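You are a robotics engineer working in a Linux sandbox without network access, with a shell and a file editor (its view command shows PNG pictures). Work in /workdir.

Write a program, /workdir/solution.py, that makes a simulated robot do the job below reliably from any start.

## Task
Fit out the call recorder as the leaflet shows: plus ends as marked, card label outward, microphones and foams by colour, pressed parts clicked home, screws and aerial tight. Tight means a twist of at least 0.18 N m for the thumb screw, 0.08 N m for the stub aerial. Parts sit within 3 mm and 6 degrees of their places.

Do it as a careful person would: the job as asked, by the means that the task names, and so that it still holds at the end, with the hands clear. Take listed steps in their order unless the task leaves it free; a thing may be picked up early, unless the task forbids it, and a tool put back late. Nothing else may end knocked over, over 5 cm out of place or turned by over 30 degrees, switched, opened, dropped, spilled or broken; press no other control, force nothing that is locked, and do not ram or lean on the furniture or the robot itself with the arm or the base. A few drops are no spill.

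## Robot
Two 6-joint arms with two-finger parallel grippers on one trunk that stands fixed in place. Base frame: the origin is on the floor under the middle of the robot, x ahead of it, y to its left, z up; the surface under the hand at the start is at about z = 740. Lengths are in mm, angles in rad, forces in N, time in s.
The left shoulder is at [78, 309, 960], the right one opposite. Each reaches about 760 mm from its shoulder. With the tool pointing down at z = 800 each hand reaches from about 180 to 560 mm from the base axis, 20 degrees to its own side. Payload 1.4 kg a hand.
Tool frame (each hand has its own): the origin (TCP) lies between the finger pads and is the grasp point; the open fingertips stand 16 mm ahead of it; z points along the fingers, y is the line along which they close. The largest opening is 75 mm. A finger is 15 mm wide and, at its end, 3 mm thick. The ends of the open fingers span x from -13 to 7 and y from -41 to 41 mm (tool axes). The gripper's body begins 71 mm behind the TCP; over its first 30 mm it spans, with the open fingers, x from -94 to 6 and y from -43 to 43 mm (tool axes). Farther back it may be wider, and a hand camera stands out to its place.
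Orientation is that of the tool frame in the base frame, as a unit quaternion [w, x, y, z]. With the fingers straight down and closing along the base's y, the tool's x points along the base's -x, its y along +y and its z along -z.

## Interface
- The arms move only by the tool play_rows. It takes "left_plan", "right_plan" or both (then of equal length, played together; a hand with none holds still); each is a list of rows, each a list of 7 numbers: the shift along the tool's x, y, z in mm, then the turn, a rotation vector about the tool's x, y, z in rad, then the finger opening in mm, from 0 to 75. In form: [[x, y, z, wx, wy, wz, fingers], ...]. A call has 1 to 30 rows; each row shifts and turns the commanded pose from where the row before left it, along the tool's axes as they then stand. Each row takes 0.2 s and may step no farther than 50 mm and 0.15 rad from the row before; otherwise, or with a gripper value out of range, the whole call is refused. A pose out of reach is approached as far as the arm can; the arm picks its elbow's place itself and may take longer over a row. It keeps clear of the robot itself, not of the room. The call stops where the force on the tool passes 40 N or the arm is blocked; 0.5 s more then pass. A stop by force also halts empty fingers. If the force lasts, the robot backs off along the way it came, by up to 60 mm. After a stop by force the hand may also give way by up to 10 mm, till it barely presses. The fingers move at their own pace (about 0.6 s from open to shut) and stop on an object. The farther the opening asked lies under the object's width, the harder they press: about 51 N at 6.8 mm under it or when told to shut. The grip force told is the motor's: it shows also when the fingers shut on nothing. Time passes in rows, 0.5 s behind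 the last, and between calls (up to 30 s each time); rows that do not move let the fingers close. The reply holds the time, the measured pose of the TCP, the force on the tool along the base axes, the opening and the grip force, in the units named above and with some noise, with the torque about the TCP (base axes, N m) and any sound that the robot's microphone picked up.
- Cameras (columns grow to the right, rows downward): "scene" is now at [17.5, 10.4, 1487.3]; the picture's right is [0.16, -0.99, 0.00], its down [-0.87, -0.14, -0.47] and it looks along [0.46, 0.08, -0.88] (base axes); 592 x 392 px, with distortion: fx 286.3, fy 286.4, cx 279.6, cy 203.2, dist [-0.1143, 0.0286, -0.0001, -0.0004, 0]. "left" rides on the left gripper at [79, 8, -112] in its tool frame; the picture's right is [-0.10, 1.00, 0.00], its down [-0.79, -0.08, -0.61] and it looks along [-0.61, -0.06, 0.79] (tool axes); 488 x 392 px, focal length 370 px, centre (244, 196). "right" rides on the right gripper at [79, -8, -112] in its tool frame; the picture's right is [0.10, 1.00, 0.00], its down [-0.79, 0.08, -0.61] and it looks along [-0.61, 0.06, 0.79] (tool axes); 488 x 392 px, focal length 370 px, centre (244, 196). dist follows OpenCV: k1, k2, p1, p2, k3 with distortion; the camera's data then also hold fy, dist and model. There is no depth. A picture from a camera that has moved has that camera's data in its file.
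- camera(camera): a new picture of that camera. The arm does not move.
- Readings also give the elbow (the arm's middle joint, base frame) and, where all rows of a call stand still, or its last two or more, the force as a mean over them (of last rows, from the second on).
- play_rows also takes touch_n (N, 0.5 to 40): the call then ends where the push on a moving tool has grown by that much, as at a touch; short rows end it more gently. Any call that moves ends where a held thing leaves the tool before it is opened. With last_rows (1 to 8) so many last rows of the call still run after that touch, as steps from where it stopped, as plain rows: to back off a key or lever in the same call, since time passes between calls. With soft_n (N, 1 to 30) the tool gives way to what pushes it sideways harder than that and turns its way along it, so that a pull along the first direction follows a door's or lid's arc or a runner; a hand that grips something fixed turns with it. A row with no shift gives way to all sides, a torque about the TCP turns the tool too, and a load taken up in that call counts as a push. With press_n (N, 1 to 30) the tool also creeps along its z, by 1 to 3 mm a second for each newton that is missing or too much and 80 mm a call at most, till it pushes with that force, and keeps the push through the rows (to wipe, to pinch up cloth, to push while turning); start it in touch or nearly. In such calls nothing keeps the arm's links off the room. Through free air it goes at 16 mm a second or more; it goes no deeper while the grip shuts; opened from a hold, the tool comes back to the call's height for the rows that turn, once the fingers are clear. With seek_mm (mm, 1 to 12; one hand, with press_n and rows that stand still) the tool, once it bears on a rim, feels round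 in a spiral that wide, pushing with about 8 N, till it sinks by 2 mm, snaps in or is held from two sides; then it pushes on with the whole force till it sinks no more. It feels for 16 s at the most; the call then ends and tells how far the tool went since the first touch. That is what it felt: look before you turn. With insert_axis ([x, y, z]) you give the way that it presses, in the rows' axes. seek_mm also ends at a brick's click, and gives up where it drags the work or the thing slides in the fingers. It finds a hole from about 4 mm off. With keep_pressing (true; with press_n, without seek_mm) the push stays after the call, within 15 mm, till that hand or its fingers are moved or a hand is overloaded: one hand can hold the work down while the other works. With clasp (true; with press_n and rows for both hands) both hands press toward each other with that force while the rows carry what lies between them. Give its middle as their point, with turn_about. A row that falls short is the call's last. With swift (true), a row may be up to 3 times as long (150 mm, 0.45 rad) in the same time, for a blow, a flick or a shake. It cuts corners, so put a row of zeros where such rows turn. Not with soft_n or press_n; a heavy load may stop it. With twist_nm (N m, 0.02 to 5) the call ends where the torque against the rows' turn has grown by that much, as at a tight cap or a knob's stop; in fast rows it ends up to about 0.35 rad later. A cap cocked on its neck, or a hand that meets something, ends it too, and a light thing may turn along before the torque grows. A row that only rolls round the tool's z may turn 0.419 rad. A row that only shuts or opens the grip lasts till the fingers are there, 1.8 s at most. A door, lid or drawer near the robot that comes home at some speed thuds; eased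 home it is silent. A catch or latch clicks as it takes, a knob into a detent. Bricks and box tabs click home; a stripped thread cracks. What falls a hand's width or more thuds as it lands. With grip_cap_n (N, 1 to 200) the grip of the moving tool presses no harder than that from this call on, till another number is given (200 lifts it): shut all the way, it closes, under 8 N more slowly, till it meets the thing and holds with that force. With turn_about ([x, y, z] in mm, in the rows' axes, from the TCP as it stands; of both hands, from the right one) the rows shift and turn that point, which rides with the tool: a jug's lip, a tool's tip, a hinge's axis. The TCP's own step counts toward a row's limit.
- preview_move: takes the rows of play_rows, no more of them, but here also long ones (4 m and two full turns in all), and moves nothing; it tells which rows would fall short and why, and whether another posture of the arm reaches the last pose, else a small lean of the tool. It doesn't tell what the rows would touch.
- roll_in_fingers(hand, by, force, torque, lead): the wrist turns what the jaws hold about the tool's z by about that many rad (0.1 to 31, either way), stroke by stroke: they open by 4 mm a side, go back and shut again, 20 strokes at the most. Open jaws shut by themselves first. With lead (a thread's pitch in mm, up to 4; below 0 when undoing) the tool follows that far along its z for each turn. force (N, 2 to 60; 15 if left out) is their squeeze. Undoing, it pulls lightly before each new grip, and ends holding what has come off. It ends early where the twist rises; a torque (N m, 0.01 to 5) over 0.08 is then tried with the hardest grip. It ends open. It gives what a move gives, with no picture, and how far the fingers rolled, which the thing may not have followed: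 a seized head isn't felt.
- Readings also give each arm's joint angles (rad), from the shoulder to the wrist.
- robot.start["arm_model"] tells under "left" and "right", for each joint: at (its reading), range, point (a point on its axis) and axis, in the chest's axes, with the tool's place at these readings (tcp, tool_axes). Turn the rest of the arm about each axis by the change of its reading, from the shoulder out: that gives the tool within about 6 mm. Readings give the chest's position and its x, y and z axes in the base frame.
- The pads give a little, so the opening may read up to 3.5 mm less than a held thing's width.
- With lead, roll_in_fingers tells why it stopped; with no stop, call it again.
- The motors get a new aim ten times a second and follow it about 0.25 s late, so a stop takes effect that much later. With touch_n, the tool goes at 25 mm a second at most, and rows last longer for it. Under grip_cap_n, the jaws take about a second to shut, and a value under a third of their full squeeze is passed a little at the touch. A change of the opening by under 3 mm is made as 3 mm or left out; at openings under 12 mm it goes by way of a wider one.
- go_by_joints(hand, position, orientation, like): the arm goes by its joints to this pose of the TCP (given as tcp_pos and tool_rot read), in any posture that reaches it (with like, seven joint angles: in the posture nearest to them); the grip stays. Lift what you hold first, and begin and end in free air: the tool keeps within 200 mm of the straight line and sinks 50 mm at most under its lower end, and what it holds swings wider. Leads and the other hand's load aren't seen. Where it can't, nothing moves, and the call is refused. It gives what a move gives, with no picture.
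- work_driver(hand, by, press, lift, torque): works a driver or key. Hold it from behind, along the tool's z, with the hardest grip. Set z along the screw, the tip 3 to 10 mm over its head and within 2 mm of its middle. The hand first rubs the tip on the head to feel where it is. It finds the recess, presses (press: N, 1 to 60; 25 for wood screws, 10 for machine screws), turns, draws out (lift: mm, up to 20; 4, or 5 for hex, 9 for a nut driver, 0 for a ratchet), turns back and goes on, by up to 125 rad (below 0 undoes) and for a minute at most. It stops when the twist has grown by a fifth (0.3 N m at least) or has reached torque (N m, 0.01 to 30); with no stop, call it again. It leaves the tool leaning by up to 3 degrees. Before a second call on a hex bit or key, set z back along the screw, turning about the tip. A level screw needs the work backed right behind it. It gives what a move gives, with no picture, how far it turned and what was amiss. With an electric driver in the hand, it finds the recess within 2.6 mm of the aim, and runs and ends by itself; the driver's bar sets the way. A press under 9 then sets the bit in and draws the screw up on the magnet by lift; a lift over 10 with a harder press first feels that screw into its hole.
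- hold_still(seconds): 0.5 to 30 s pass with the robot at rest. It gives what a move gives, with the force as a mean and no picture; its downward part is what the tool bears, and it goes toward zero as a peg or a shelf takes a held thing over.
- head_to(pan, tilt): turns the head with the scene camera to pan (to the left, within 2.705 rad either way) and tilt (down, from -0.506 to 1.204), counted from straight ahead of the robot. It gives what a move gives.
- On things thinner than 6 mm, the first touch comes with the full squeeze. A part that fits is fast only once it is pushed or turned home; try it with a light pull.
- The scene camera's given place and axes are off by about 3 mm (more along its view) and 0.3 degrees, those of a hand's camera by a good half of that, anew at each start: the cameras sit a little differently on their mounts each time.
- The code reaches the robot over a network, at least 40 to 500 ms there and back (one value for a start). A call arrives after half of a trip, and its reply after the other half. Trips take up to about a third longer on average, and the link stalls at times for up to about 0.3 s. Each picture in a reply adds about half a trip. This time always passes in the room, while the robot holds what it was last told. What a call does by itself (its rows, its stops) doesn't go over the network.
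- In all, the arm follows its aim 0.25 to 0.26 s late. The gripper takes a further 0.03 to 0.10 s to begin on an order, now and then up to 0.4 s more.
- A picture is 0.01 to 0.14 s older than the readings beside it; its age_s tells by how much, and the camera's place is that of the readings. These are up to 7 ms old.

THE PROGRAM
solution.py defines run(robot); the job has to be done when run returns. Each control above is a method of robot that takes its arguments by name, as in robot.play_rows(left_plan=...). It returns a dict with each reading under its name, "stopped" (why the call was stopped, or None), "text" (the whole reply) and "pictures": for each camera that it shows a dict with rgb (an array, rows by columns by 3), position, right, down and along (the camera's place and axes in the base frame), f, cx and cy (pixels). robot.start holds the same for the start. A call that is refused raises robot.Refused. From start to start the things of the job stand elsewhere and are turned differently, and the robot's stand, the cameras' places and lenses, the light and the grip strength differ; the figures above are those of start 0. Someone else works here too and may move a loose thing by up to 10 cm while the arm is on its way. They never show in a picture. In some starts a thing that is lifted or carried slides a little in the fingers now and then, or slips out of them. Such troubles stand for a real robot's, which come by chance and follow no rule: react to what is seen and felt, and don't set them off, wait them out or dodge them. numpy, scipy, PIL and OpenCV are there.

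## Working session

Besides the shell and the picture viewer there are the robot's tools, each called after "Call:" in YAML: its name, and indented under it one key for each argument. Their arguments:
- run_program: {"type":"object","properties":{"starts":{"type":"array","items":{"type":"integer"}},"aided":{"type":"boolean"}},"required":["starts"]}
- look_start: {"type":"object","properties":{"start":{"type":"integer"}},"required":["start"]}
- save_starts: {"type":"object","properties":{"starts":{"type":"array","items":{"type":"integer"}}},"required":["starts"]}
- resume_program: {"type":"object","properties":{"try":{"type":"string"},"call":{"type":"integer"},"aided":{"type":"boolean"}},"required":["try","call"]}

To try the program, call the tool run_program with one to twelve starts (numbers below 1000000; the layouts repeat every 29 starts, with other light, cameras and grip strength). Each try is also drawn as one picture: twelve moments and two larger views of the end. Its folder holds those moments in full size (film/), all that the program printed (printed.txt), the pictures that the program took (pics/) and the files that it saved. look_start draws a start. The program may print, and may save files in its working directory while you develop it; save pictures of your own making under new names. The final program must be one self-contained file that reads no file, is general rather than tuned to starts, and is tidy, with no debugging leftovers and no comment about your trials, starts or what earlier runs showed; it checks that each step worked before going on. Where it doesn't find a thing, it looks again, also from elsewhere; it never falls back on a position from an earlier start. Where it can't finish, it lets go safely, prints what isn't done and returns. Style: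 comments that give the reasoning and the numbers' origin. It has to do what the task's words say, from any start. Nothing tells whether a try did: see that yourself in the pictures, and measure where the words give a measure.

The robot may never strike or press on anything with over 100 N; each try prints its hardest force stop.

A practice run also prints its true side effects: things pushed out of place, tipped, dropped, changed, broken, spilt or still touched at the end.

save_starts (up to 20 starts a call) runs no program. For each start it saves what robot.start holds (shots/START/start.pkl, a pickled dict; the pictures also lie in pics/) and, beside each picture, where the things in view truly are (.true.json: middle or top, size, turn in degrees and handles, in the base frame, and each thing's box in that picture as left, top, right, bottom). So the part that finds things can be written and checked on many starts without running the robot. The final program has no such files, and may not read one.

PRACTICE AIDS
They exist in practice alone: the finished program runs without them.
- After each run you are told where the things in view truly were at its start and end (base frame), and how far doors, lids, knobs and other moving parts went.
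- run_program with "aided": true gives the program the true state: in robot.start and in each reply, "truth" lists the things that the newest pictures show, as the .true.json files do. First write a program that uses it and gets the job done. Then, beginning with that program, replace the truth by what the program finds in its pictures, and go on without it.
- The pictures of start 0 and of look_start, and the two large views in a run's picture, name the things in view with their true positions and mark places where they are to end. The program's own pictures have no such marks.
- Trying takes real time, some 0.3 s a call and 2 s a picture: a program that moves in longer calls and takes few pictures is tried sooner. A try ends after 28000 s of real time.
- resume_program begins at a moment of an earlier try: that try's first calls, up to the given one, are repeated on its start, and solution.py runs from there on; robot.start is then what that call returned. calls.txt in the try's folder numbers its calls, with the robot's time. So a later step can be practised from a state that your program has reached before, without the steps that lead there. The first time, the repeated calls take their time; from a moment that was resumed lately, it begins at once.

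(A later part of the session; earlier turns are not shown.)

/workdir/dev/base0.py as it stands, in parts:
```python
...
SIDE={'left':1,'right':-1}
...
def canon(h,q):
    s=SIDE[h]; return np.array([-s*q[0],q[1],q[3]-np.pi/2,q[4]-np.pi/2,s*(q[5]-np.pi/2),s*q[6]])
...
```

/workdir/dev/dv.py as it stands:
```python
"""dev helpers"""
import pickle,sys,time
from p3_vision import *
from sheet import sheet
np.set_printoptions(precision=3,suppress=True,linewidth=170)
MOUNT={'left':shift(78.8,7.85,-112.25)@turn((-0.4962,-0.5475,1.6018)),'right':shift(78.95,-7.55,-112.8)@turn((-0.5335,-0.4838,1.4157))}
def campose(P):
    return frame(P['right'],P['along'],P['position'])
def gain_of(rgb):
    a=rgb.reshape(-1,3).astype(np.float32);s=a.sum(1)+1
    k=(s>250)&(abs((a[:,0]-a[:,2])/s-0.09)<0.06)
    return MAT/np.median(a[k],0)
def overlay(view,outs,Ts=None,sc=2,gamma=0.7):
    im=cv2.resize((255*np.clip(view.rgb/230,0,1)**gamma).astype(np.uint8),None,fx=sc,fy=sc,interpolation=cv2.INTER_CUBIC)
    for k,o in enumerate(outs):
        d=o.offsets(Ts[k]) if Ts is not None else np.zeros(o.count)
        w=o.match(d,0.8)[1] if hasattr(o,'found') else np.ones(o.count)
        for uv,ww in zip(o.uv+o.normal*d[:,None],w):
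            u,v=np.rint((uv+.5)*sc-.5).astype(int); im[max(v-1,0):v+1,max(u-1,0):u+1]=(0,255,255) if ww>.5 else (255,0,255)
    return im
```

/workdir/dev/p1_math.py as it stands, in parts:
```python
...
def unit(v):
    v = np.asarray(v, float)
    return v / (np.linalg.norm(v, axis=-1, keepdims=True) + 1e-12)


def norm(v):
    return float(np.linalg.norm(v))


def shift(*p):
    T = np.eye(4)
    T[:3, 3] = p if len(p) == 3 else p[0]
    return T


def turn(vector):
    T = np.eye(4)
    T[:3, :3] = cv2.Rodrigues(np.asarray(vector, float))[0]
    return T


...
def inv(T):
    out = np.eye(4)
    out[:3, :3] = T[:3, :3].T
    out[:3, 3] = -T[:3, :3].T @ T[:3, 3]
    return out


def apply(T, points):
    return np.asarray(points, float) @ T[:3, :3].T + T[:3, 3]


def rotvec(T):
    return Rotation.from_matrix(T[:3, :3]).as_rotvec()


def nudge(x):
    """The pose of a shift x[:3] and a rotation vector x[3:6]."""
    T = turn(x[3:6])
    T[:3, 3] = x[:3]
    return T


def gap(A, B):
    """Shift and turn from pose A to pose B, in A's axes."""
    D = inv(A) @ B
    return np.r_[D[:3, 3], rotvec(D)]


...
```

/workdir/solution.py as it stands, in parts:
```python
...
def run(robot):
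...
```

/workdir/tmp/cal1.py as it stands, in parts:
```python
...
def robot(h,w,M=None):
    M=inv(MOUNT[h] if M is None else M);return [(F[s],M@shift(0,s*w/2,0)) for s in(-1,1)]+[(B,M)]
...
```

View /workdir/tmp/a.png

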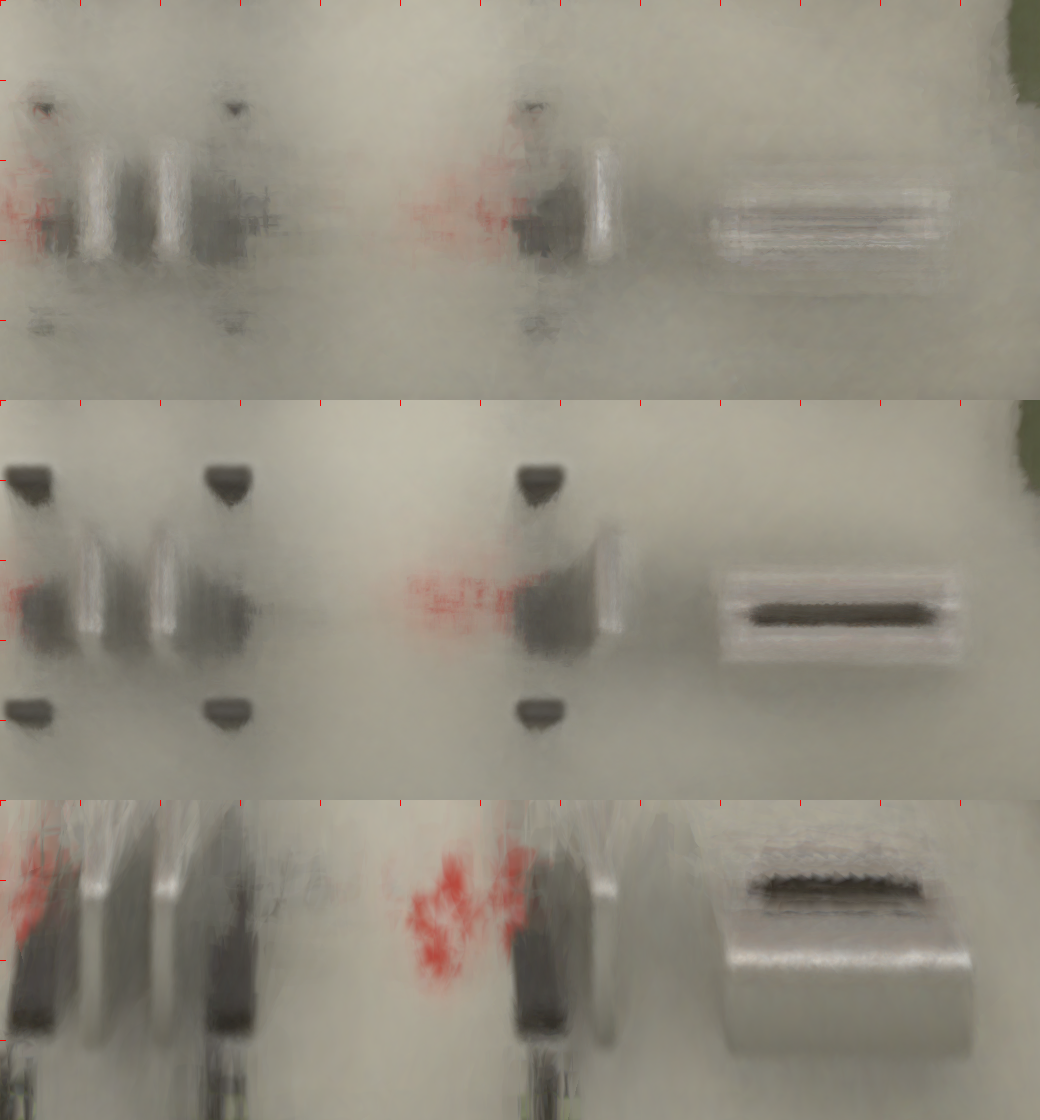

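```bash
cd /workdir
cat > tmp/kin1.py <<'E'
import sys; sys.path.insert(0,'/workdir/dev')
from dv import *
import base0 as b0
from scipy.optimize import least_squares
G,D=pickle.load(open('tmp/cal2.pkl','rb'))
def chain(h,a):
    T=shift(60,300*b0.SIDE[h],960)@turn(Z*a[0]);F=[T]
    T=T@shift(20,0,0)@turn(Y*a[1]);F.append(T)
    T=T@shift(0,0,264)@turn(Y*a[2]);F.append(T)
    T=T@shift(245,0,60)@turn(Y*a[3]);F.append(T)
    T=T@shift(0,0,-74)@turn(X*a[4]);F.append(T)
    T=T@turn(Z*a[5]);F.append(T)
    F.append(T@turn(Y*np.pi)@shift(44,0,166.3));return F
AX=[2,1,1,1,0,2]
def grav(h,a):
    F=chain(h,a);M=[(1,1.47,(0,0,130)),(2,1.0,(125,0,55)),(3,.45,(35,0,-50)),(4,.4,(0,0,-5)),(5,.75,(0,0,-75))]
    return np.array([sum(np.cross(apply(F[k],c)-F[j][:3,3],[0,0,-9.81e-3*m])@F[j][:3,AX[j]] for k,m,c in M if k>=j) for j in range(6)])
def jac(h,a):
    T=chain(h,a)[-1]@MOUNT[h];return np.array([gap(T,chain(h,a+e)[-1]@MOUNT[h])/1e-5 for e in np.eye(6)*1e-5]).T
for d in D:
    h=d['P']['cam'];d['h']=h;d['q']=b0.canon(h,d['P']['read'][h+'_joint angles']);d['cam']=inv(d['T'])@d['view'].pose;d['g']=grav(h,d['q']);d['e']=d['P']['cmd']-d['q']
if __name__=='__main__':
  for run in('007_start23','007_start15'):
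    L=[d for d in D if d['run']==run]
    def res(x,full=False):
        r=[]
        for d in L:
            k=12*(d['h']=='right');T=chain(d['h'],d['q']+x[k:k+6])[-1]@MOUNT[d['h']]@nudge(x[k+6:k+12])
            e=gap(T,d['T0']@nudge(x[24:30])@d['cam']);r.append(e)
        r=np.array(r)
        return r if full else np.r_[(r*[1,1,1,300,300,300]).ravel(),x[6:12]*[1,1,1,300,300,300],x[18:24]*[1,1,1,300,300,300],x[24:30]*[5,5,5,1e4,1e4,300]]
    s=least_squares(res,np.zeros(30));r=res(s.x,True);print(run,s.x.reshape(-1,6));print('rms',r.std(0)*[1,1,1,57,57,57])
    for h in('left','right'):
        idx=[i for i,d in enumerate(L) if d['h']==h]
        dq=np.array([np.linalg.lstsq(jac(h,L[i]['q'])*np.array([1,1,1,300,300,300])[:,None],r[i]*[1,1,1,300,300,300],rcond=None)[0] for i in idx])*1000
        for j in range(6):
            g=np.array([L[i]['g'][j] for i in idx]);e=np.array([L[i]['e'][j] for i in idx]);o=np.argsort(g if j else e)
            print(h,j,'sd %.1f'%dq[:,j].std(),'corr g %.2f e %.2f q %.2f'%(np.corrcoef(g+1e-9*e,dq[:,j])[0,1],np.corrcoef(e,dq[:,j])[0,1],np.corrcoef([L[i]['q'][j] for i in idx],dq[:,j])[0,1]), ' '.join('%.2f:%d'%((g if j else e*10)[i],dq[i,j]) for i in o[::2]))
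E
python3 tmp/kin1.py
```

```text
007_start23 [[ 0.012  0.03  -0.057  0.077  0.012 -0.024]
 [-0.153 -1.403  0.31  -0.003  0.001  0.001]
 [ 0.009 -0.025  0.042 -0.045  0.003  0.032]
 [ 0.152  0.785  1.024 -0.002 -0.001 -0.001]
 [-0.633 -0.341 -0.096  0.    -0.     0.011]]
rms [1.821 1.548 0.79  0.161 0.119 0.208]
left 0 sd 3.5 corr g -0.57 e -0.57 q -0.54 -0.11:1 -0.08:2 -0.07:1 -0.06:4 -0.04:2 -0.03:3 -0.02:-1 -0.02:1 0.00:-4 0.04:1 0.05:-1
left 1 sd 17.8 corr g 0.73 e 0.35 q 0.81 8.50:-7 9.85:-3 10.99:-4 11.43:6 11.71:9 11.89:5 12.21:12 12.36:7 12.57:22 13.02:9 13.10:37
left 2 sd 37.4 corr g 0.69 e 0.52 q 0.88 5.44:-72 5.46:-76 5.49:-16 5.59:-48 5.63:-15 5.67:-16 5.70:-14 5.73:-28 5.77:-14 5.82:-11 5.88:-11
left 3 sd 21.3 corr g -0.51 e 0.59 q 0.78 0.19:35 0.24:13 0.32:23 0.38:6 0.39:0 0.42:5 0.45:6 0.47:-15 0.50:7 0.55:11 0.88:-12
left 4 sd 2.5 corr g 0.33 e -0.39 q -0.32 -0.39:3 -0.27:1 -0.19:-2 -0.17:-1 -0.12:-3 -0.07:0 0.01:0 0.05:-2 0.15:3 0.18:0 0.24:2
left 5 sd 3.1 corr g -0.13 e -0.13 q -0.37 -0.00:-3 -0.00:1 -0.00:0 -0.00:-3 0.00:5 0.00:0 0.00:-1 0.00:7 0.00:-3 0.00:-1 0.00:-2
right 0 sd 3.3 corr g -0.72 e -0.72 q 0.40 -0.09:2 -0.07:3 -0.07:5 -0.06:3 -0.03:-1 -0.02:-2 -0.00:5 0.02:0 0.05:-3 0.08:-5 0.09:-3
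right 1 sd 6.8 corr g -0.81 e -0.46 q -0.81 8.26:8 10.16:4 10.30:3 10.61:2 10.78:-4 10.93:-4 10.97:-1 11.24:0 11.47:-9 11.71:-16 11.88:-10
right 2 sd 13.9 corr g -0.19 e -0.52 q -0.85 5.34:3 5.38:-7 5.41:18 5.41:35 5.43:-9 5.44:-6 5.45:-2 5.49:-2 5.52:3 5.59:-2 5.63:-7
right 3 sd 9.1 corr g 0.49 e -0.55 q -0.71 0.06:-2 0.13:-5 0.14:6 0.16:4 0.17:1 0.20:3 0.22:5 0.25:-2 0.32:2 0.36:6 0.46:7
right 4 sd 2.5 corr g -0.01 e -0.49 q 0.03 -0.33:3 -0.09:-1 -0.07:0 0.01:-2 0.01:1 0.02:-4 0.03:2 0.03:1 0.12:2 0.13:0 0.16:0
right 5 sd 2.9 corr g -0.48 e -0.48 q -0.44 -0.00:4 -0.00:0 -0.00:-1 -0.00:0 -0.00:2 -0.00:-2 0.00:0 0.00:0 0.00:-4 0.00:0 0.00:-2
007_start15 [[-0.012 -0.    -0.005  0.007  0.028 -0.055]
 [-0.847  0.676 -0.05   0.     0.     0.002]
 [-0.034  0.027 -0.043  0.082  0.046  0.037]
 [-0.077 -2.218 -0.466 -0.004 -0.002 -0.001]
 [ 0.254 -0.594 -0.174  0.     0.    -0.008]]
rms [1.53  1.112 0.887 0.166 0.186 0.151]
left 0 sd 3.1 corr g -0.76 e -0.76 q -0.20 -0.09:3 -0.07:4 -0.05:2 -0.03:2 -0.00:0 0.02:0 0.03:1 0.06:-6 0.06:-2 0.07:0 0.07:-2
left 1 sd 3.5 corr g 0.36 e 0.40 q 0.34 6.44:-1 9.44:0 9.49:0 10.56:4 10.87:4 10.98:8 11.10:-2 11.20:3 11.43:0 11.59:5 11.76:0
left 2 sd 7.3 corr g -0.04 e 0.61 q 0.36 5.18:4 5.36:-13 5.38:-4 5.39:-3 5.44:-2 5.47:1 5.50:-2 5.52:-11 5.63:-2 5.69:5 5.74:1
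left 3 sd 5.1 corr g -0.06 e 0.24 q 0.16 -0.07:-5 0.09:0 0.12:-5 0.18:1 0.19:1 0.21:-4 0.24:9 0.25:3 0.41:-12 0.46:6 0.94:-1
left 4 sd 3.2 corr g -0.23 e -0.28 q 0.24 -0.38:3 -0.19:1 -0.11:0 -0.08:-2 -0.06:-4 -0.03:2 -0.01:6 0.01:4 0.02:1 0.06:2 0.19:-1
left 5 sd 3.1 corr g -0.30 e -0.30 q 0.13 -0.00:0 -0.00:-3 -0.00:-1 -0.00:4 -0.00:-1 -0.00:2 0.00:2 0.00:0 0.00:-2 0.00:2 0.00:-4
right 0 sd 2.9 corr g -0.74 e -0.74 q -0.67 -0.06:5 -0.04:2 -0.02:0 -0.01:2 0.01:0 0.02:-2 0.02:-2 0.03:-2 0.04:0 0.04:2 0.07:-5
right 1 sd 10.0 corr g 0.58 e 0.37 q 0.66 8.70:-2 10.42:-7 10.91:-5 11.11:0 11.16:0 11.38:5 11.64:-2 11.96:-2 12.00:14 12.22:4 12.35:22
right 2 sd 20.6 corr g 0.65 e 0.31 q 0.73 5.41:-48 5.51:-33 5.63:-1 5.66:10 5.72:14 5.77:2 5.78:1 5.84:-39 5.86:-10 5.90:7 5.90:9
right 3 sd 11.9 corr g -0.48 e 0.46 q 0.54 0.21:21 0.27:29 0.38:1 0.45:4 0.48:-12 0.49:-4 0.57:25 0.59:-7 0.61:4 0.62:-1 0.95:-2
right 4 sd 3.3 corr g 0.32 e -0.51 q -0.32 -0.38:0 -0.24:-5 -0.15:-2 -0.03:-1 -0.01:-6 0.01:2 0.06:6 0.14:-3 0.17:0 0.18:0 0.25:-1
right 5 sd 2.6 corr g -0.18 e -0.18 q 0.18 -0.00:0 -0.00:0 -0.00:1 -0.00:0 -0.00:-3 -0.00:0 -0.00:0 0.00:3 0.00:8 0.00:0 0.00:2
```

```bash
cd /workdir; cat > tmp/kin2.py <<'E'
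from kin1 import *
W=np.array([1,1,1,300,300,300])
def trial(name,extra):
  print('==',name)
  for run in('007_start23','007_start15'):
    for h in('left','right'):
      L=[d for d in D if d['run']==run and d['h']==h]
      def res(x,full=False):
        r=[]
        for d in L:
            q=d['q']+x[:6]
            if 'b' in extra: q=q+x[18:24]*np.r_[-np.clip(d['e'][0]/.005,-1,1),0,0,np.tanh(d['g'][3]/.05),np.tanh(d['g'][4]/.05),-np.clip(d['e'][5]/.01,-1,1)]
            if 'c' in extra: q=q+x[24:30]*(d['g']-[0,11,5.6,0,0,0])
            if 's' in extra: q=q+x[30:36]*(d['q']-[0,.9,-.2,-1,0,0])
            if 'e' in extra: q=q+x[36:42]*d['e']
            r.append(gap(chain(h,q)[-1]@MOUNT[h]@nudge(x[6:12]),d['T0']@nudge(x[12:18])@d['cam']))
        r=np.array(r)
        return r if full else np.r_[(r*W).ravel(),x[6:12]*W*.5,x[12:18]*([.1,.1,.1,100,100,30] if 'B' in extra else [5,5,5,1e4,1e4,100]),x[18:36]*10,x[36:]*1,x[:6]*10]
      s=least_squares(res,np.zeros(42));r=res(s.x,True);x=s.x.reshape(-1,6)
      print(run[-2:],h[0],'rms',(r.std(0)*[1,1,1,57,57,57]).round(2),'off',(x[0]*1e3).round(),*[k+str((x[i]*1e3).round(1)) for k,i in(('b',3),('c',4),('s',5),('e',6)) if k in extra],x[2].round(3) if 'B' in extra else '')
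for e in['b','bB','bc','bs','bcB','bcsB']: trial(e,e)
E
cd /workdir; PYTHONPATH=tmp python3 tmp/kin2.py
```

```text
Traceback (most recent call last):
  File "/workdir/tmp/kin2.py", line 1, in <module>
    from kin1 import *
  File "/workdir/tmp/kin1.py", line 2, in <module>
    from dv import *
  File "/workdir/dev/dv.py", line 3, in <module>
    from p3_vision import *
  File "/workdir/dev/p3_vision.py", line 1, in <module>
    from p1_math import *
  File "/workdir/dev/p1_math.py", line 1, in <module>
    import cv2
ModuleNotFoundError: No module named 'cv2'
```

```bash
cd /workdir; python3 tmp/kin2.py
```

```text
== b
23 l rms [2.27 1.31 0.87 0.14 0.08 0.19] off [ 10.  30. -56.  36.  12. -21.] b[ 3.2 -0.  -0.  39.3  0.6  1.2] 
23 r rms [1.01 1.27 0.59 0.17 0.1  0.11] off [  6. -23.  39. -41.   3.  32.] b[ 3.1  0.  -0.  -3.7  0.7  1.7] 
15 l rms [0.81 0.75 0.5  0.16 0.17 0.14] off [-11.   2.  -8.   5.  28. -53.] b[2.7 0.  0.  2.4 0.5 1.5] 
15 r rms [1.63 1.24 1.19 0.16 0.17 0.09] off [-33.  29. -44.  39.  45.  32.] b[ 3.  -0.   0.  42.6  0.5  0.1] 
== bB
23 l rms [1.43 0.93 0.71 0.14 0.09 0.17] off [  7.   6. -18.  30.  11. -21.] b[ 3.3 -0.   0.  33.1  0.8  1.9] [-2.859 -5.827  1.824 -0.001 -0.001  0.01 ]
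23 r rms [0.45 0.49 0.49 0.15 0.09 0.09] off [  0.   6.  -0. -29.   9.  31.] b[ 3.2 -0.   0.   0.7  1.9  1.3] [-1.763  4.247 -3.977 -0.009  0.003  0.003]
15 l rms [0.71 0.61 0.4  0.11 0.12 0.11] off [ -6.  13.   7.  -5.  21. -51.] b[ 2.7 -0.  -0.   3.1  3.4  1.8] [-2.374 -4.658 -9.59  -0.018  0.001  0.001]
15 r rms [0.56 0.69 0.58 0.15 0.13 0.08] off [-32.   4.  13.  25.  53.  26.] b[ 2.2  0.   0.  26.7  2.1  1.3] [ 3.08  -8.178 -2.931 -0.009  0.006 -0.017]
== bc
23 l rms [2.18 1.28 0.86 0.14 0.1  0.2 ] off [ 10.  31. -57.  37.  12. -21.] b[ 3.2 -0.  -0.  37.3  1.6  1.2] c[-0.  -0.3  5.8  4.1 -5.7  0. ] 
23 r rms [1.02 1.21 0.58 0.17 0.1  0.11] off [  6. -23.  39. -39.   2.  32.] b[ 3.  -0.   0.  -5.8  3.   1.7] c[  0.    0.6  -0.7   2.7 -15.5   0. ] 
15 l rms [0.81 0.75 0.53 0.13 0.14 0.15] off [-10.   2.  -8.   5.  28. -53.] b[ 2.7 -0.  -0.   1.6  3.4  1.6] c[  0.   -0.1  -1.6   5.5 -18.8   0. ] 
15 r rms [1.48 1.11 1.13 0.16 0.18 0.08] off [-33.  29. -48.  40.  45.  33.] b[ 3.   0.   0.  41.   2.3 -0.1] c[ 0.  -0.1 14.9  2.1 -8.2  0. ] 
== bs
23 l rms [1.33 1.01 0.89 0.17 0.14 0.23] off [  4.  42. -59.  32.  13. -21.] b[ 3.3 -0.  -0.  36.9  3.2  0.5] s[-7.4 33.  41.2 29.1  8.2 -0.6] 
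23 r rms [0.54 0.8  0.68 0.17 0.12 0.1 ] off [  3. -30.  40. -14.   2.  32.] b[  3.4   0.    0.  -18.5   1.9   1.1] s[  6.5 -22.7 -27.9 -24.8   5.2  -1.2] 
15 l rms [0.8  0.71 0.49 0.12 0.13 0.15] off [-12.   4. -10.   8.  28. -53.] b[ 2.5 -0.   0.   2.2  3.4  2. ] s[-2.8  5.7  6.3 -0.6 10.   0.8] 
15 r rms [1.13 0.87 1.17 0.17 0.17 0.09] off [-28.  39. -47.  39.  45.  33.] b[ 2.3  0.  -0.  41.1  3.2  0.4] s[-7.4 27.4 30.1 10.5  6.9  0.4] 
== bcB
23 l rms [1.39 0.94 0.7  0.13 0.1  0.16] off [  7.  -2. -19.  32.  11. -21.] b[ 3.2  0.   0.  33.8  2.3  1.9] c[-0.   0.7 -5.9 11.3 -8.2  0. ] [-3.462 -6.478  5.846  0.    -0.001  0.01 ]
23 r rms [0.44 0.49 0.49 0.14 0.1  0.09] off [  0.   6.  -2. -22.   9.  32.] b[ 3.2  0.  -0.  -7.3  2.3  1.3] c[-0.  -0.2  2.   4.6 -5.3  0. ] [-2.002  4.813 -3.443 -0.008  0.003  0.003]
15 l rms [0.7  0.6  0.42 0.11 0.11 0.11] off [ -6.  15.   6.  -7.  21. -52.] b[2.8 0.  0.  2.3 4.  1.8] c[ 0.  -0.2  4.3  1.1 -4.5  0. ] [ -1.891  -3.773 -10.385  -0.017  -0.      0.001]
15 r rms [0.54 0.67 0.58 0.15 0.13 0.07] off [-32.  10.  10.  23.  53.  26.] b[ 2.3 -0.  -0.  23.7  2.4  1.1] c[ 0.  -0.7  4.3 -0.4 -2.5  0. ] [ 2.044 -7.001 -5.257 -0.008  0.007 -0.017]
== bcsB
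23 l rms [1.04 0.81 0.73 0.13 0.1  0.15] off [  7.  32. -29.  12.  11. -22.] b[ 3.5  0.  -0.  12.9  2.4  0.4] c[-0.  -5.6  9.8 33.9 43.2 -0. ] s[-0.5 57.1 30.2 47.1 30.3 -1.2] [-0.348 -2.942 -1.563  0.001 -0.003  0.009]
23 r rms [0.41 0.49 0.48 0.13 0.1  0.08] off [  2.  12.  -5. -10.   8.  32.] b[ 3.2 -0.   0.  -2.1  1.9  0.9] c[  0.   -3.8  11.8 -15.4  31.5   0. ] s[ -2.3  25.8  -1.5 -13.9  19.1  -0.9] [-1.924  4.896 -2.103 -0.008  0.003  0.004]
15 l rms [0.71 0.61 0.47 0.09 0.1  0.11] off [ -7.  10.   0.   9.  21. -51.] b[2.6 0.  0.  3.1 3.9 1.8] c[-0.   3.4  2.6 -8.4  6.1 -0. ] s[ -2.2 -20.3   1.5  -9.6   5.8  -0.1] [-1.91  -3.912 -7.73  -0.017 -0.     0.001]
15 r rms [0.5  0.6  0.52 0.15 0.13 0.07] off [-32.  30.  -4.  28.  54.  26.] b[ 2.3 -0.  -0.  28.6  2.5  0.9] c[  0.   -7.6  18.7 -10.   13.6  -0. ] s[-0.8 57.3 11.1  2.7  9.5 -0.4] [ 0.747 -5.628 -5.356 -0.008  0.008 -0.017]
```

```bash
cd /workdir
cd dev; cat > p4_arm.py <<'E'
from p1_math import *

# --------------------------------------------------------------------- arm
# Joint angles q are counted from the posture with the upper arm upright and
# the tool straight down; the lengths are those of robot.start["arm_model"].
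HALF = np.pi / 2
LOW = np.array([-2.58, -1.536, 0.035 - HALF, -1.536 - HALF, -1.536, -2.059])
HIGH = np.array([2.58, 2.059, 3.054 - HALF, 1.536 - HALF, 1.536, 2.059])
LINKS = [(Z, (0, 0, 0)), (Y, (20, 0, 0)), (Y, (0, 0, 264)), (Y, (245, 0, 60)), (X, (0, 0, -74)), (Z, (0, 0, 0))]
DOWN = turn(np.pi * Y)
FLANGE = DOWN @ shift(44, 0, 166.3)
FOREARM, BEND = np.hypot(245, 60), np.arctan2(245, 60)
TABLE = 740.0
# The hand cameras' mean places on the tool; each start's own is measured.
MOUNT = {"left": shift(78.8, 7.85, -112.25) @ turn((-0.4962, -0.5475, 1.6018)),
         "right": shift(78.95, -7.55, -112.8) @ turn((-0.5335, -0.4838, 1.4157))}
# Measured on the joints: stiffness in N mm / rad, the lag behind the command
# that friction causes, and half the play between motor and link, in rad.
STIFF = np.array([80, 80, 80, 10, 10, 10]) * 1e3
DRAG = np.array([7.5, 22, 15, 15, 15, 15]) * 1e-3
PLAY = np.array([3, 0, 0, 0, 1.5, 1.5]) * 1e-3


def chain(q):
    """The six joints' frames and the tool's, seen from the arm's foot."""
    frames, T = [], np.eye(4)
    for (axis, offset), angle in zip(LINKS, q):
        step = turn(axis * angle)
        step[:3, 3] = offset
        T = T @ step
        frames.append(T)
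    return frames + [T @ FLANGE]


def angles(T):
    """The inverse of chain() with the elbow up; None out of reach."""
    wrist = T[:3, 3] - T[:3, :3] @ (44, 0, 166.3)
    swing = np.arctan2(wrist[1], wrist[0])
    M = (turn(-swing * Z) @ T @ DOWN)[:3, :3]
    pitch = np.arctan2(M[0, 2], M[2, 2])
    x, z = np.hypot(*wrist[:2]) - 20 + 74 * np.sin(pitch), wrist[2] + 74 * np.cos(pitch)
    cos = (x * x + z * z - 264 ** 2 - FOREARM ** 2) / (2 * 264 * FOREARM)
    if abs(cos) > 1:
        return None
    elbow = np.arccos(cos)
    shoulder = np.arctan2(x, z) - np.arctan2(FOREARM * np.sin(elbow), 264 + FOREARM * cos)
    return np.array([swing, shoulder, elbow - BEND, pitch - shoulder - elbow + BEND,
                     np.arcsin(np.clip(-M[1, 2], -1, 1)), np.arctan2(M[1, 0], M[1, 1])])


def slack(q):
    """How far a posture is from the joints' ends and from the stretched elbow."""
    return float(min((q - LOW).min(), (HIGH - q).min(), q[2] + BEND - 0.12))


def finger_balls():
    """Balls (x, y, z, radius) that fill the finger on the +y side when shut."""
    balls = []
    for z in (14.7, 10, 5, 0, -6, -13, -21, -30, -40, -50, -60):
        far, inner, outer = (np.interp(z, (-62, -52, -11, 11, 16), v) for v in
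                             ((-82, -72, -30, -10, -3), (3.5, 3.5, 0.3, 0, 0), (23, 22.5, 7, 3, 2)))
        r = (outer - inner) / 2
        balls += [(x, inner + r, z, r) for x in np.linspace(far + r, 5.5 - r, int((5.5 - far) / (4 + r)) + 1)]
    return np.array(balls)


FINGER = finger_balls()
PALM = np.array([(x, y, -86, 15) for x in (-79, -56, -33, -9) for y in (-29, -10, 10, 29)]
                + [(x, y, z, 4) for x in (-90, 2) for y in np.linspace(-40, 40, 7) for z in (-75, -97)]
                + [(-44, 0, z, 34) for z in (-115, -140, -166)]
                + [(x, 0, -124, 10) for x in range(-5, 80, 14)]       # the camera's stalk
                + [(86, 0, -122, 26)], float)                         # the camera, on either hand


def hand_balls(opening):
    finger = FINGER + (0, opening / 2, 0, 0)
    return np.vstack([finger, finger * (1, -1, 1, 1), PALM])


def moved(T, balls):
    return np.c_[apply(T, balls[:, :3]), balls[:, 3]]


class Obstacles:
    """Boxes and cylinders, as (pose, half sizes, is round), and the table."""

    def __init__(self, solids, balls=None):
        self.poses = np.array([s[0] for s in solids]).reshape(-1, 4, 4)
        self.half = np.array([s[1] for s in solids], float).reshape(-1, 3)
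        self.round = np.array([s[2] for s in solids], bool)
        self.reach = np.linalg.norm(self.half, axis=1)
        self.top = self.poses[:, 2, 3] + (np.abs(self.poses[:, 2, :3]) * self.half).sum(1)
        self.balls = balls      # the other arm

    def distances(self, balls, far=40.0):
        """Each ball's distance from the nearest obstacle, `far` at most."""
        p, r = balls[:, :3], balls[:, 3]
        out = np.minimum(p[:, 2] - TABLE, far + r)
        low = np.flatnonzero(p[:, 2] - r < self.top.max(initial=0) + far)
        if len(low):
            centre = p[low].mean(0)
            size = (np.linalg.norm(p[low] - centre, axis=1) + r[low]).max() + far
            k = np.flatnonzero(np.linalg.norm(self.poses[:, :3, 3] - centre, axis=1) < self.reach + size)
            if len(k):
                local = np.abs((p[low] - self.poses[k, None, :3, 3]) @ self.poses[k, :3, :3])
                local[self.round[k], :, 0] = np.hypot(local[..., 0], local[..., 1])[self.round[k]]
                local[self.round[k], :, 1] = -1e3
                d = local - self.half[k, None]
                d = np.sqrt((np.maximum(d, 0) ** 2).sum(-1)) + np.minimum(d.max(-1), 0)
                out[low] = np.minimum(out[low], d.min(0))
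        if self.balls is not None:
            # The robot keeps its arms apart by itself; 20 mm more spares it that.
            big = np.flatnonzero((r > 9) | (np.arange(len(r)) % 6 == 0))
            apart = np.linalg.norm(p[big, None] - self.balls[:, :3], axis=-1) - self.balls[:, 3]
            out[big] = np.minimum(out[big], apart.min(1) - 20)
        return out - r

    def clearance(self, balls):
        return float(self.distances(balls).min())


class Arm:
    """One arm. All poses are true ones: the readings' errors (a zero offset on
    each joint, a misplaced foot) are measured by eye and kept in `error`."""

    def __init__(self, robot, name):
        self.robot, self.name = robot, name
        self.side = 1 if name == "left" else -1
        self.stand = shift(60, 300 * self.side, 960)
        self.error = np.zeros(12)
        self.mount = MOUNT[name]
        self.drag = DRAG.copy()
        self.grip = 75.0
        self.held, self.hold = None, None       # a thing and its pose on the tool
        self.q = np.zeros(6)
        self.heard = ""
        self.take(robot.start)
        self.aim = self.motors.copy()           # the commanded joint angles

    def take(self, reply):
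        """Reads a reply. The tool's place has a finer step than the angles, so it refines them."""
        s, a = self.side, reply[self.name + "_joint angles"]
        q = np.array([-s * a[0], a[1], a[3] - HALF, a[4] - HALF, s * (a[5] - HALF), s * a[6]])
        miss = np.array(reply[self.name + "_tcp_pos"]) - (self.stand @ chain(q)[-1])[:3, 3]
        J = self.jacobian(q, np.zeros(12))[:3]
        self.motors = q + np.clip(J.T @ np.linalg.solve(J @ J.T + 500 ** 2 * np.eye(3), miss), -5e-4, 5e-4)
        self.q = np.clip(self.q, self.motors - PLAY, self.motors + PLAY)
        self.width = reply[self.name + "_grip_width"]
        self.squeeze = reply[self.name + "_grip_force"]
        self.force = np.array(reply[self.name + "_force"])
        self.reply = reply

    def frames(self, q, error=None):
        error = self.error if error is None else error
        foot = self.stand @ nudge(error[6:])
        return [foot @ F for F in chain(q + error[:6])]

    def tool(self, q=None):
        return self.frames(self.q if q is None else q)[-1]

    def solve(self, T, margin=0.07):
        """The readings that put the tool at T, if it can go there."""
        q = angles(inv(self.stand @ nudge(self.error[6:])) @ T)
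        if q is None or slack(q) < margin or slack(q - self.error[:6]) < margin:
            return None
        return q - self.error[:6]

    def jacobian(self, q, error=None, point=(0, 0, 0)):
        """Shift of a point of the tool, and its turn, for each joint (base axes)."""
        frames = self.frames(q, error)
        p = apply(frames[-1], point)
        axes = np.array([F[:3, :3] @ axis for F, (axis, _) in zip(frames, LINKS)])
        return np.vstack([np.cross(axes, p - np.array([F[:3, 3] for F in frames[:6]])).T, axes.T])

    def balls(self, q, opening=None, load=None):
        """The arm as balls, with those of a load (given on the tool)."""
        frames = self.frames(q)
        shoulder, elbow, wrist, bend = (frames[k][:3, 3] for k in (1, 2, 3, 4))
        links = [(*(a + (b - a) * t), 48) for a, b in ((shoulder, elbow), (elbow, wrist)) for t in np.linspace(0.2, 1, 5)]
        links.append((*(bend + 40 * frames[3][:3, 0]), 42))
        hand = hand_balls(self.grip if opening is None else opening)
        return np.vstack([moved(frames[-1], hand if load is None else np.vstack([hand, load])), links])

    def play(self, aims, **options):
        """Sends commanded joint angles as rows, cut to the rows' limits."""
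        rows, last = [], self.aim
        T = chain(last)[-1]
        for aim in aims:
            n = int(max(np.abs(aim - last).max() / 0.12, 1e-9)) + 1
            while True:
                poses = [chain(last + (aim - last) * k / n)[-1] for k in range(1, n + 1)]
                steps = [gap(A, B) for A, B in zip([T] + poses, poses)]
                if all(norm(s[:3]) < 48 and norm(s[3:]) < 0.145 for s in steps):
                    break
                n += 1
            rows += [[*map(float, s), float(self.grip)] for s in steps]
            last, T = aim, poses[-1]
        self.aim = last.copy()
        for k in range(0, len(rows), 30):
            self.take(self.robot.play_rows(**{self.name + "_plan": rows[k:k + 30]}, **options))
            self.heard += self.reply["text"]
            if self.reply["stopped"]:
                self.aim = self.motors.copy()
                return False
        return True

    def resync(self):
        """Rows are relative, so after a stop the command is set anew, in free air."""
        T = self.stand @ chain(self.motors)[-1]
        x, y, z, w = Rotation.from_matrix(T[:3, :3]).as_quat()
        aim = self.motors.copy()
        self.take(self.robot.go_by_joints(hand=self.name, position=T[:3, 3].tolist(), orientation=[w, x, y, z]))
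        self.aim = aim

    def follow(self, path, rest=2):
        """Goes along joint angles, leading each joint by its friction."""
        aims, lead, last = [], np.clip(self.aim - self.q, -self.drag - PLAY, self.drag + PLAY), self.q
        for q in path:
            lead = np.where(np.abs(q - last) > 1e-3, np.sign(q - last) * (0.85 * self.drag + PLAY), lead)
            aims.append(q + lead)
            last = q
        return self.play(aims + aims[-1:] * rest)

    def line(self, T, step=15.0, start=None):
        """Joint angles along the straight way to T; None if it leaves the reach."""
        start = self.tool() if start is None else start
        way = gap(start, T)
        n = int(max(norm(way[:3]) / step, norm(way[3:]) / 0.08)) + 1
        path = [self.solve(start @ nudge(way * k / n), 0.03) for k in range(1, n + 1)]
        return None if any(q is None for q in path) else path

    def trim(self, T, tolerance=0.5, point=(0, 0, 0), tries=5, loose=2.5):
        """Works a point of the tool to its place at T, within `tolerance` sideways.
        A joint that has to turn back must first cross its friction, which is
        known less well than a further step, so as few as possible do."""
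        for _ in range(tries + 1):
            now = self.tool()
            miss = np.r_[apply(T, point) - apply(now, point), rotvec(T @ inv(now))]
            good = norm(miss[:2]) < tolerance and abs(miss[2]) < loose and norm(miss[3:]) < 0.02
            if good or _ == tries:
                return good
            # 0.5 mm sideways weighs as much as 1.5 mm in height or 0.012 rad.
            weight = np.array([2, 2, 0.7, 80, 80, 80])
            J, lead = self.jacobian(self.q, point=point) * weight[:, None], self.aim - self.motors
            plans = []
            for joints in ([3, 4], [1, 3, 4], [0, 3, 4], [2, 3, 4], [3, 4, 5], [1, 2, 3, 4], [0, 1, 2, 3],
                           [0, 3, 4, 5], [0, 1, 3, 4, 5], [0, 1, 2, 3, 4, 5]):
                step = np.zeros(6)
                A = J[:, joints]
                step[joints] = np.linalg.solve(A.T @ A + 400 * np.eye(len(joints)), A.T @ (miss * weight))
                step[np.abs(step) < 6e-4] = 0
                back = np.abs(np.sign(step) * self.drag - lead) * (step != 0)
                doubt = np.linalg.norm(J, axis=0) * (8e-4 * (step != 0) + 0.06 * back)
                plans.append((norm(J @ step - miss * weight) ** 2 + norm(doubt) ** 2, step))
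            step = min(plans, key=lambda p: p[0])[1]
            way = np.sign(step)
            onward = way * lead > 0.6 * self.drag
            motors = self.q + step + way * PLAY
            aim = np.where(step == 0, self.aim, motors + np.where(onward, lead, 0.85 * way * self.drag))
            # A joint that did not move at all is held by more friction than was thought.
            self.play([aim, aim])

    def set_grip(self, opening, **options):
        self.grip = opening
        return self.play([self.aim], **options)
E
cat > ../solution.py <<'E'
import sys; sys.path.insert(0,'/workdir/dev')
from p4_arm import *
import pickle
np.set_printoptions(precision=2,suppress=True,linewidth=170)
def run(robot):
    A={h:Arm(robot,h) for h in('left','right')};rng=np.random.default_rng(2);shots=[]
    def shot(a,tag):
        r=robot.camera(camera=a.name);P=dict(r['pictures'][a.name]);P.update(cam=a.name,tag=tag,truth=r.get('truth'),q=a.q.copy(),width=a.width);shots.append(P)
    def go(a,q,ob):
        for up in(0,60,120,180):
            m=[a.solve(shift(0,0,up)@a.tool(x),0.02) for x in(a.q,q)]
            if any(x is None for x in m): continue
            path=[a.q]+m+[q];P=[x+(y-x)*t for x,y in zip(path,path[1:]) for t in np.linspace(0,1,int(np.abs(y-x).max()/.08)+2)[1:]]
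            if min(ob.clearance(a.balls(x)) for x in P)>18: a.follow(P,3);return True
    for a in A.values():
        a.resync();print('sync',(a.motors-a.aim)*1e3,a.reply['text'][-200:])
        go(a,a.solve(shift(230,a.side*480,1000)@turn(Z*a.side*.8)@DOWN),Obstacles([]))
    r=robot.camera(camera='scene');truth=r['truth'];shots.append(dict(r['pictures']['scene'],cam='scene',tag='clear',truth=truth))
    sol=[]
    for t in truth:
        s=np.array(t['size'])/2
        if t['tilt']>1 and t['name']!='recorder cell': s=np.array([s.max(),s.max(),15])
        sol.append((shift(t['centre'])@turn(Z*np.radians(t['yaw'])),s,False))
    ob=Obstacles(sol+[(shift(900,0,900),(80,250,200),False)])
    for h,a in A.items():
        home=a.q.copy()
        for t in truth:
            n=t['name'];c=np.array(t['centre'])
            if (c[1]>0)!=(h=='left') and n!='recorder case': continue
            big=t['size'][0]>100;k=0
            for it in range(3000):
                T=turn(Z*rng.uniform(-3.14,3.14))@turn(Y*rng.uniform(0,.8))@turn(Z*rng.uniform(-3.14,3.14))@DOWN
                C=T@a.mount;d=C[:3,:3]@unit([0,-.15,1]);T[:3,3]=c-d*(rng.uniform(250,330) if big else rng.uniform(165,200+it/20))-C[:3,3]
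                q=a.solve(T,.12)
                if q is None or d[2]>-.3 or ob.clearance(a.balls(q))<30 or not go(a,q,ob): continue
                if n=='recorder case':
                    for j in range(3):
                        Tt=shift(rng.uniform(-3,3,3))@a.tool();t0=a.reply['t'];g=a.trim(Tt,.4);print('trim',g,round(a.reply['t']-t0,1),a.tool()[:3,3]-Tt[:3,3],np.degrees(gap(Tt,a.tool())[3:]))
                shot(a,n);k+=1
                if k==(2 if n=='recorder cell' else 4): break
        go(a,home,ob)
    pickle.dump(shots,open('shots.pkl','wb'))
E
```

```text
(no output)
```

Call:
run_program:
  starts: [16]
  aided: true

```text
start 16: the program ran to its end; ended at 482 s after 234 calls; force stops 0; side effects: none; picture: runs/008_start16/film.png
truly, at the start (base frame, mm): recorder case middle [528.0, -6.0, 764.0], turned -89.0 degrees; drier canister middle [575.0, 297.0, 764.0], turned 158.0 degrees; recorder lid middle [723.0, 128.0, 760.0], turned 99.0 degrees; recorder cell middle [387.0, -57.0, 753.0], turned -79.0 degrees; recorder cell middle [406.0, 303.0, 753.0], turned -73.0 degrees; recorder cell middle [481.0, 451.0, 753.0], turned -169.0 degrees; recorder cell middle [679.0, 298.0, 753.0], turned -150.0 degrees; memory card middle [485.0, 371.0, 765.0], turned -92.0 degrees; thumb screw middle [470.0, -310.0, 770.0], turned -92.0 degrees; thumb screw middle [382.0, -355.0, 753.0], turned -178.0 degrees; red microphone middle [615.0, -189.0, 750.0], turned -155.0 degrees; yellow microphone middle [532.0, -253.0, 790.0], turned -92.0 degrees; red foam windshield middle [471.0, -190.0, 790.0], turned -92.0 degrees; yellow foam windshield middle [469.0, -250.0, 790.0], turned -92.0 degrees; drilled block middle [501.0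, -281.0, 759.0], turned -92.0 degrees; cell board middle [517.0, 291.0, 750.0], turned -92.0 degrees
truly, at the end (base frame, mm): recorder case middle [528.0, -6.0, 764.0], turned -89.0 degrees; drier canister middle [575.0, 297.0, 764.0], turned 158.0 degrees; recorder lid middle [723.0, 128.0, 760.0], turned 99.0 degrees; recorder cell middle [387.0, -57.0, 753.0], turned -79.0 degrees; recorder cell middle [406.0, 303.0, 753.0], turned -73.0 degrees; recorder cell middle [481.0, 451.0, 753.0], turned -169.0 degrees; recorder cell middle [679.0, 298.0, 753.0], turned -150.0 degrees; memory card middle [485.0, 371.0, 765.0], turned -92.0 degrees; thumb screw middle [470.0, -310.0, 770.0], turned -92.0 degrees; thumb screw middle [382.0, -355.0, 753.0], turned -178.0 degrees; stub aerial middle [530.0, -358.0, 804.0], turned -92.0 degrees; red microphone middle [615.0, -189.0, 750.0], turned -155.0 degrees; yellow microphone middle [532.0, -253.0, 790.0], turned -92.0 degrees; red foam windshield middle [471.0, -190.0, 790.0], turned -92.0 degrees; yellow foam windshield middle [469.0, -250.0, 790.0], turned -92.0 degrees; drilled block middle [501.0, -281.0, 759.0], turned -92.0 degrees
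sync [ 0.14 -0.01  0.08  0.09  0.09 -0.01] 1, 0.0, 1.609, 1.288, 1.56, 0.284]
right_elbow: [140.0, -276.0, 1216.1]
chest position: [0.1, 0.0, 960.0]
chest axes: [[1.0, 0.0, 0.0], [0.0, 1.0, 0.0], [0.0, 0.0, 1.0]]
head pan, tilt: [0.016, 0.911]
sync [-1.55  0.01 -0.04 -0.05  0.25 -0.07] 1, 0.0, 1.609, 1.288, 1.56, 0.284]
right_elbow: [140.0, -277.0, 1216.2]
chest position: [0.1, 0.0, 960.0]
chest axes: [[1.0, 0.0, 0.0], [0.0, 1.0, 0.0], [0.0, 0.0, 1.0]]
head pan, tilt: [0.016, 0.911]
trim True 3.7 [ 0.21 -0.29 -2.33] [-0.13 -0.18  0.03]
trim False 6.0 [-0.75  0.45 -2.15] [-0.07 -0.8   0.3 ]
trim True 1.1 [-0.17  0.07  1.41] [-0.53 -0.07  0.05]
trim True 5.0 [-0.24 -0.16 -0.55] [ 0.13  0.01 -0.16]
trim True 3.5 [ 0.3   0.09 -0.51] [ 0.84 -0.52 -0.16]
trim True 6.0 [ 0.16  0.05 -0.5 ] [ 0.58 -0.13 -0.17]
trim True 2.4 [0.2  0.04 0.7 ] [ 0.27 -0.27 -0.43]
trim False 5.9 [0.35 0.59 0.37] [-0.57 -1.16  0.04]
trim True 4.8 [0.12 0.13 0.73] [ 0.33 -0.75 -0.12]
trim False 5.9 [-0.06  0.64  0.76] [-0.31  0.36 -0.13]
trim True 1.2 [-0.28  0.15  0.19] [0.73 0.1  0.35]
trim False 5.9 [-2.68  2.53 -3.21] [0.22 0.08 0.8 ]
trim True 5.9 [-0.02  0.09  0.08] [-0.09  0.36  0.26]
trim True 4.8 [-0.23 -0.23  0.42] [-0.52  0.23  0.05]
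trim False 6.0 [1.5  0.05 1.09] [-0.05  0.13  0.02]
trim False 5.9 [-0.63 -0.53  1.64] [-0.93 -0.61 -0.11]
trim True 2.3 [-0.32 -0.07 -1.56] [-0.5  -0.78 -0.04]
trim True 6.2 [-0.02 -0.22 -1.02] [-0.09 -0.24  0.35]
trim False 5.9 [-0.55  0.48  0.7 ] [-0.14 -0.08  0.34]
trim False 6.1 [-1.74 -0.93 -1.8 ] [-0.11 -0.17  0.24]
trim False 5.9 [-1.42 -0.59 -2.31] [ 0.27 -0.86  0.21]
trim True 2.4 [-0.17 -0.04  2.35] [-0.36 -0.07  0.04]
trim False 6.0 [-0.66  0.54  0.21] [-0.2  -0.55  0.25]
trim True 4.7 [-0.32 -0.    0.28] [-0.14  0.39  0.24]
```

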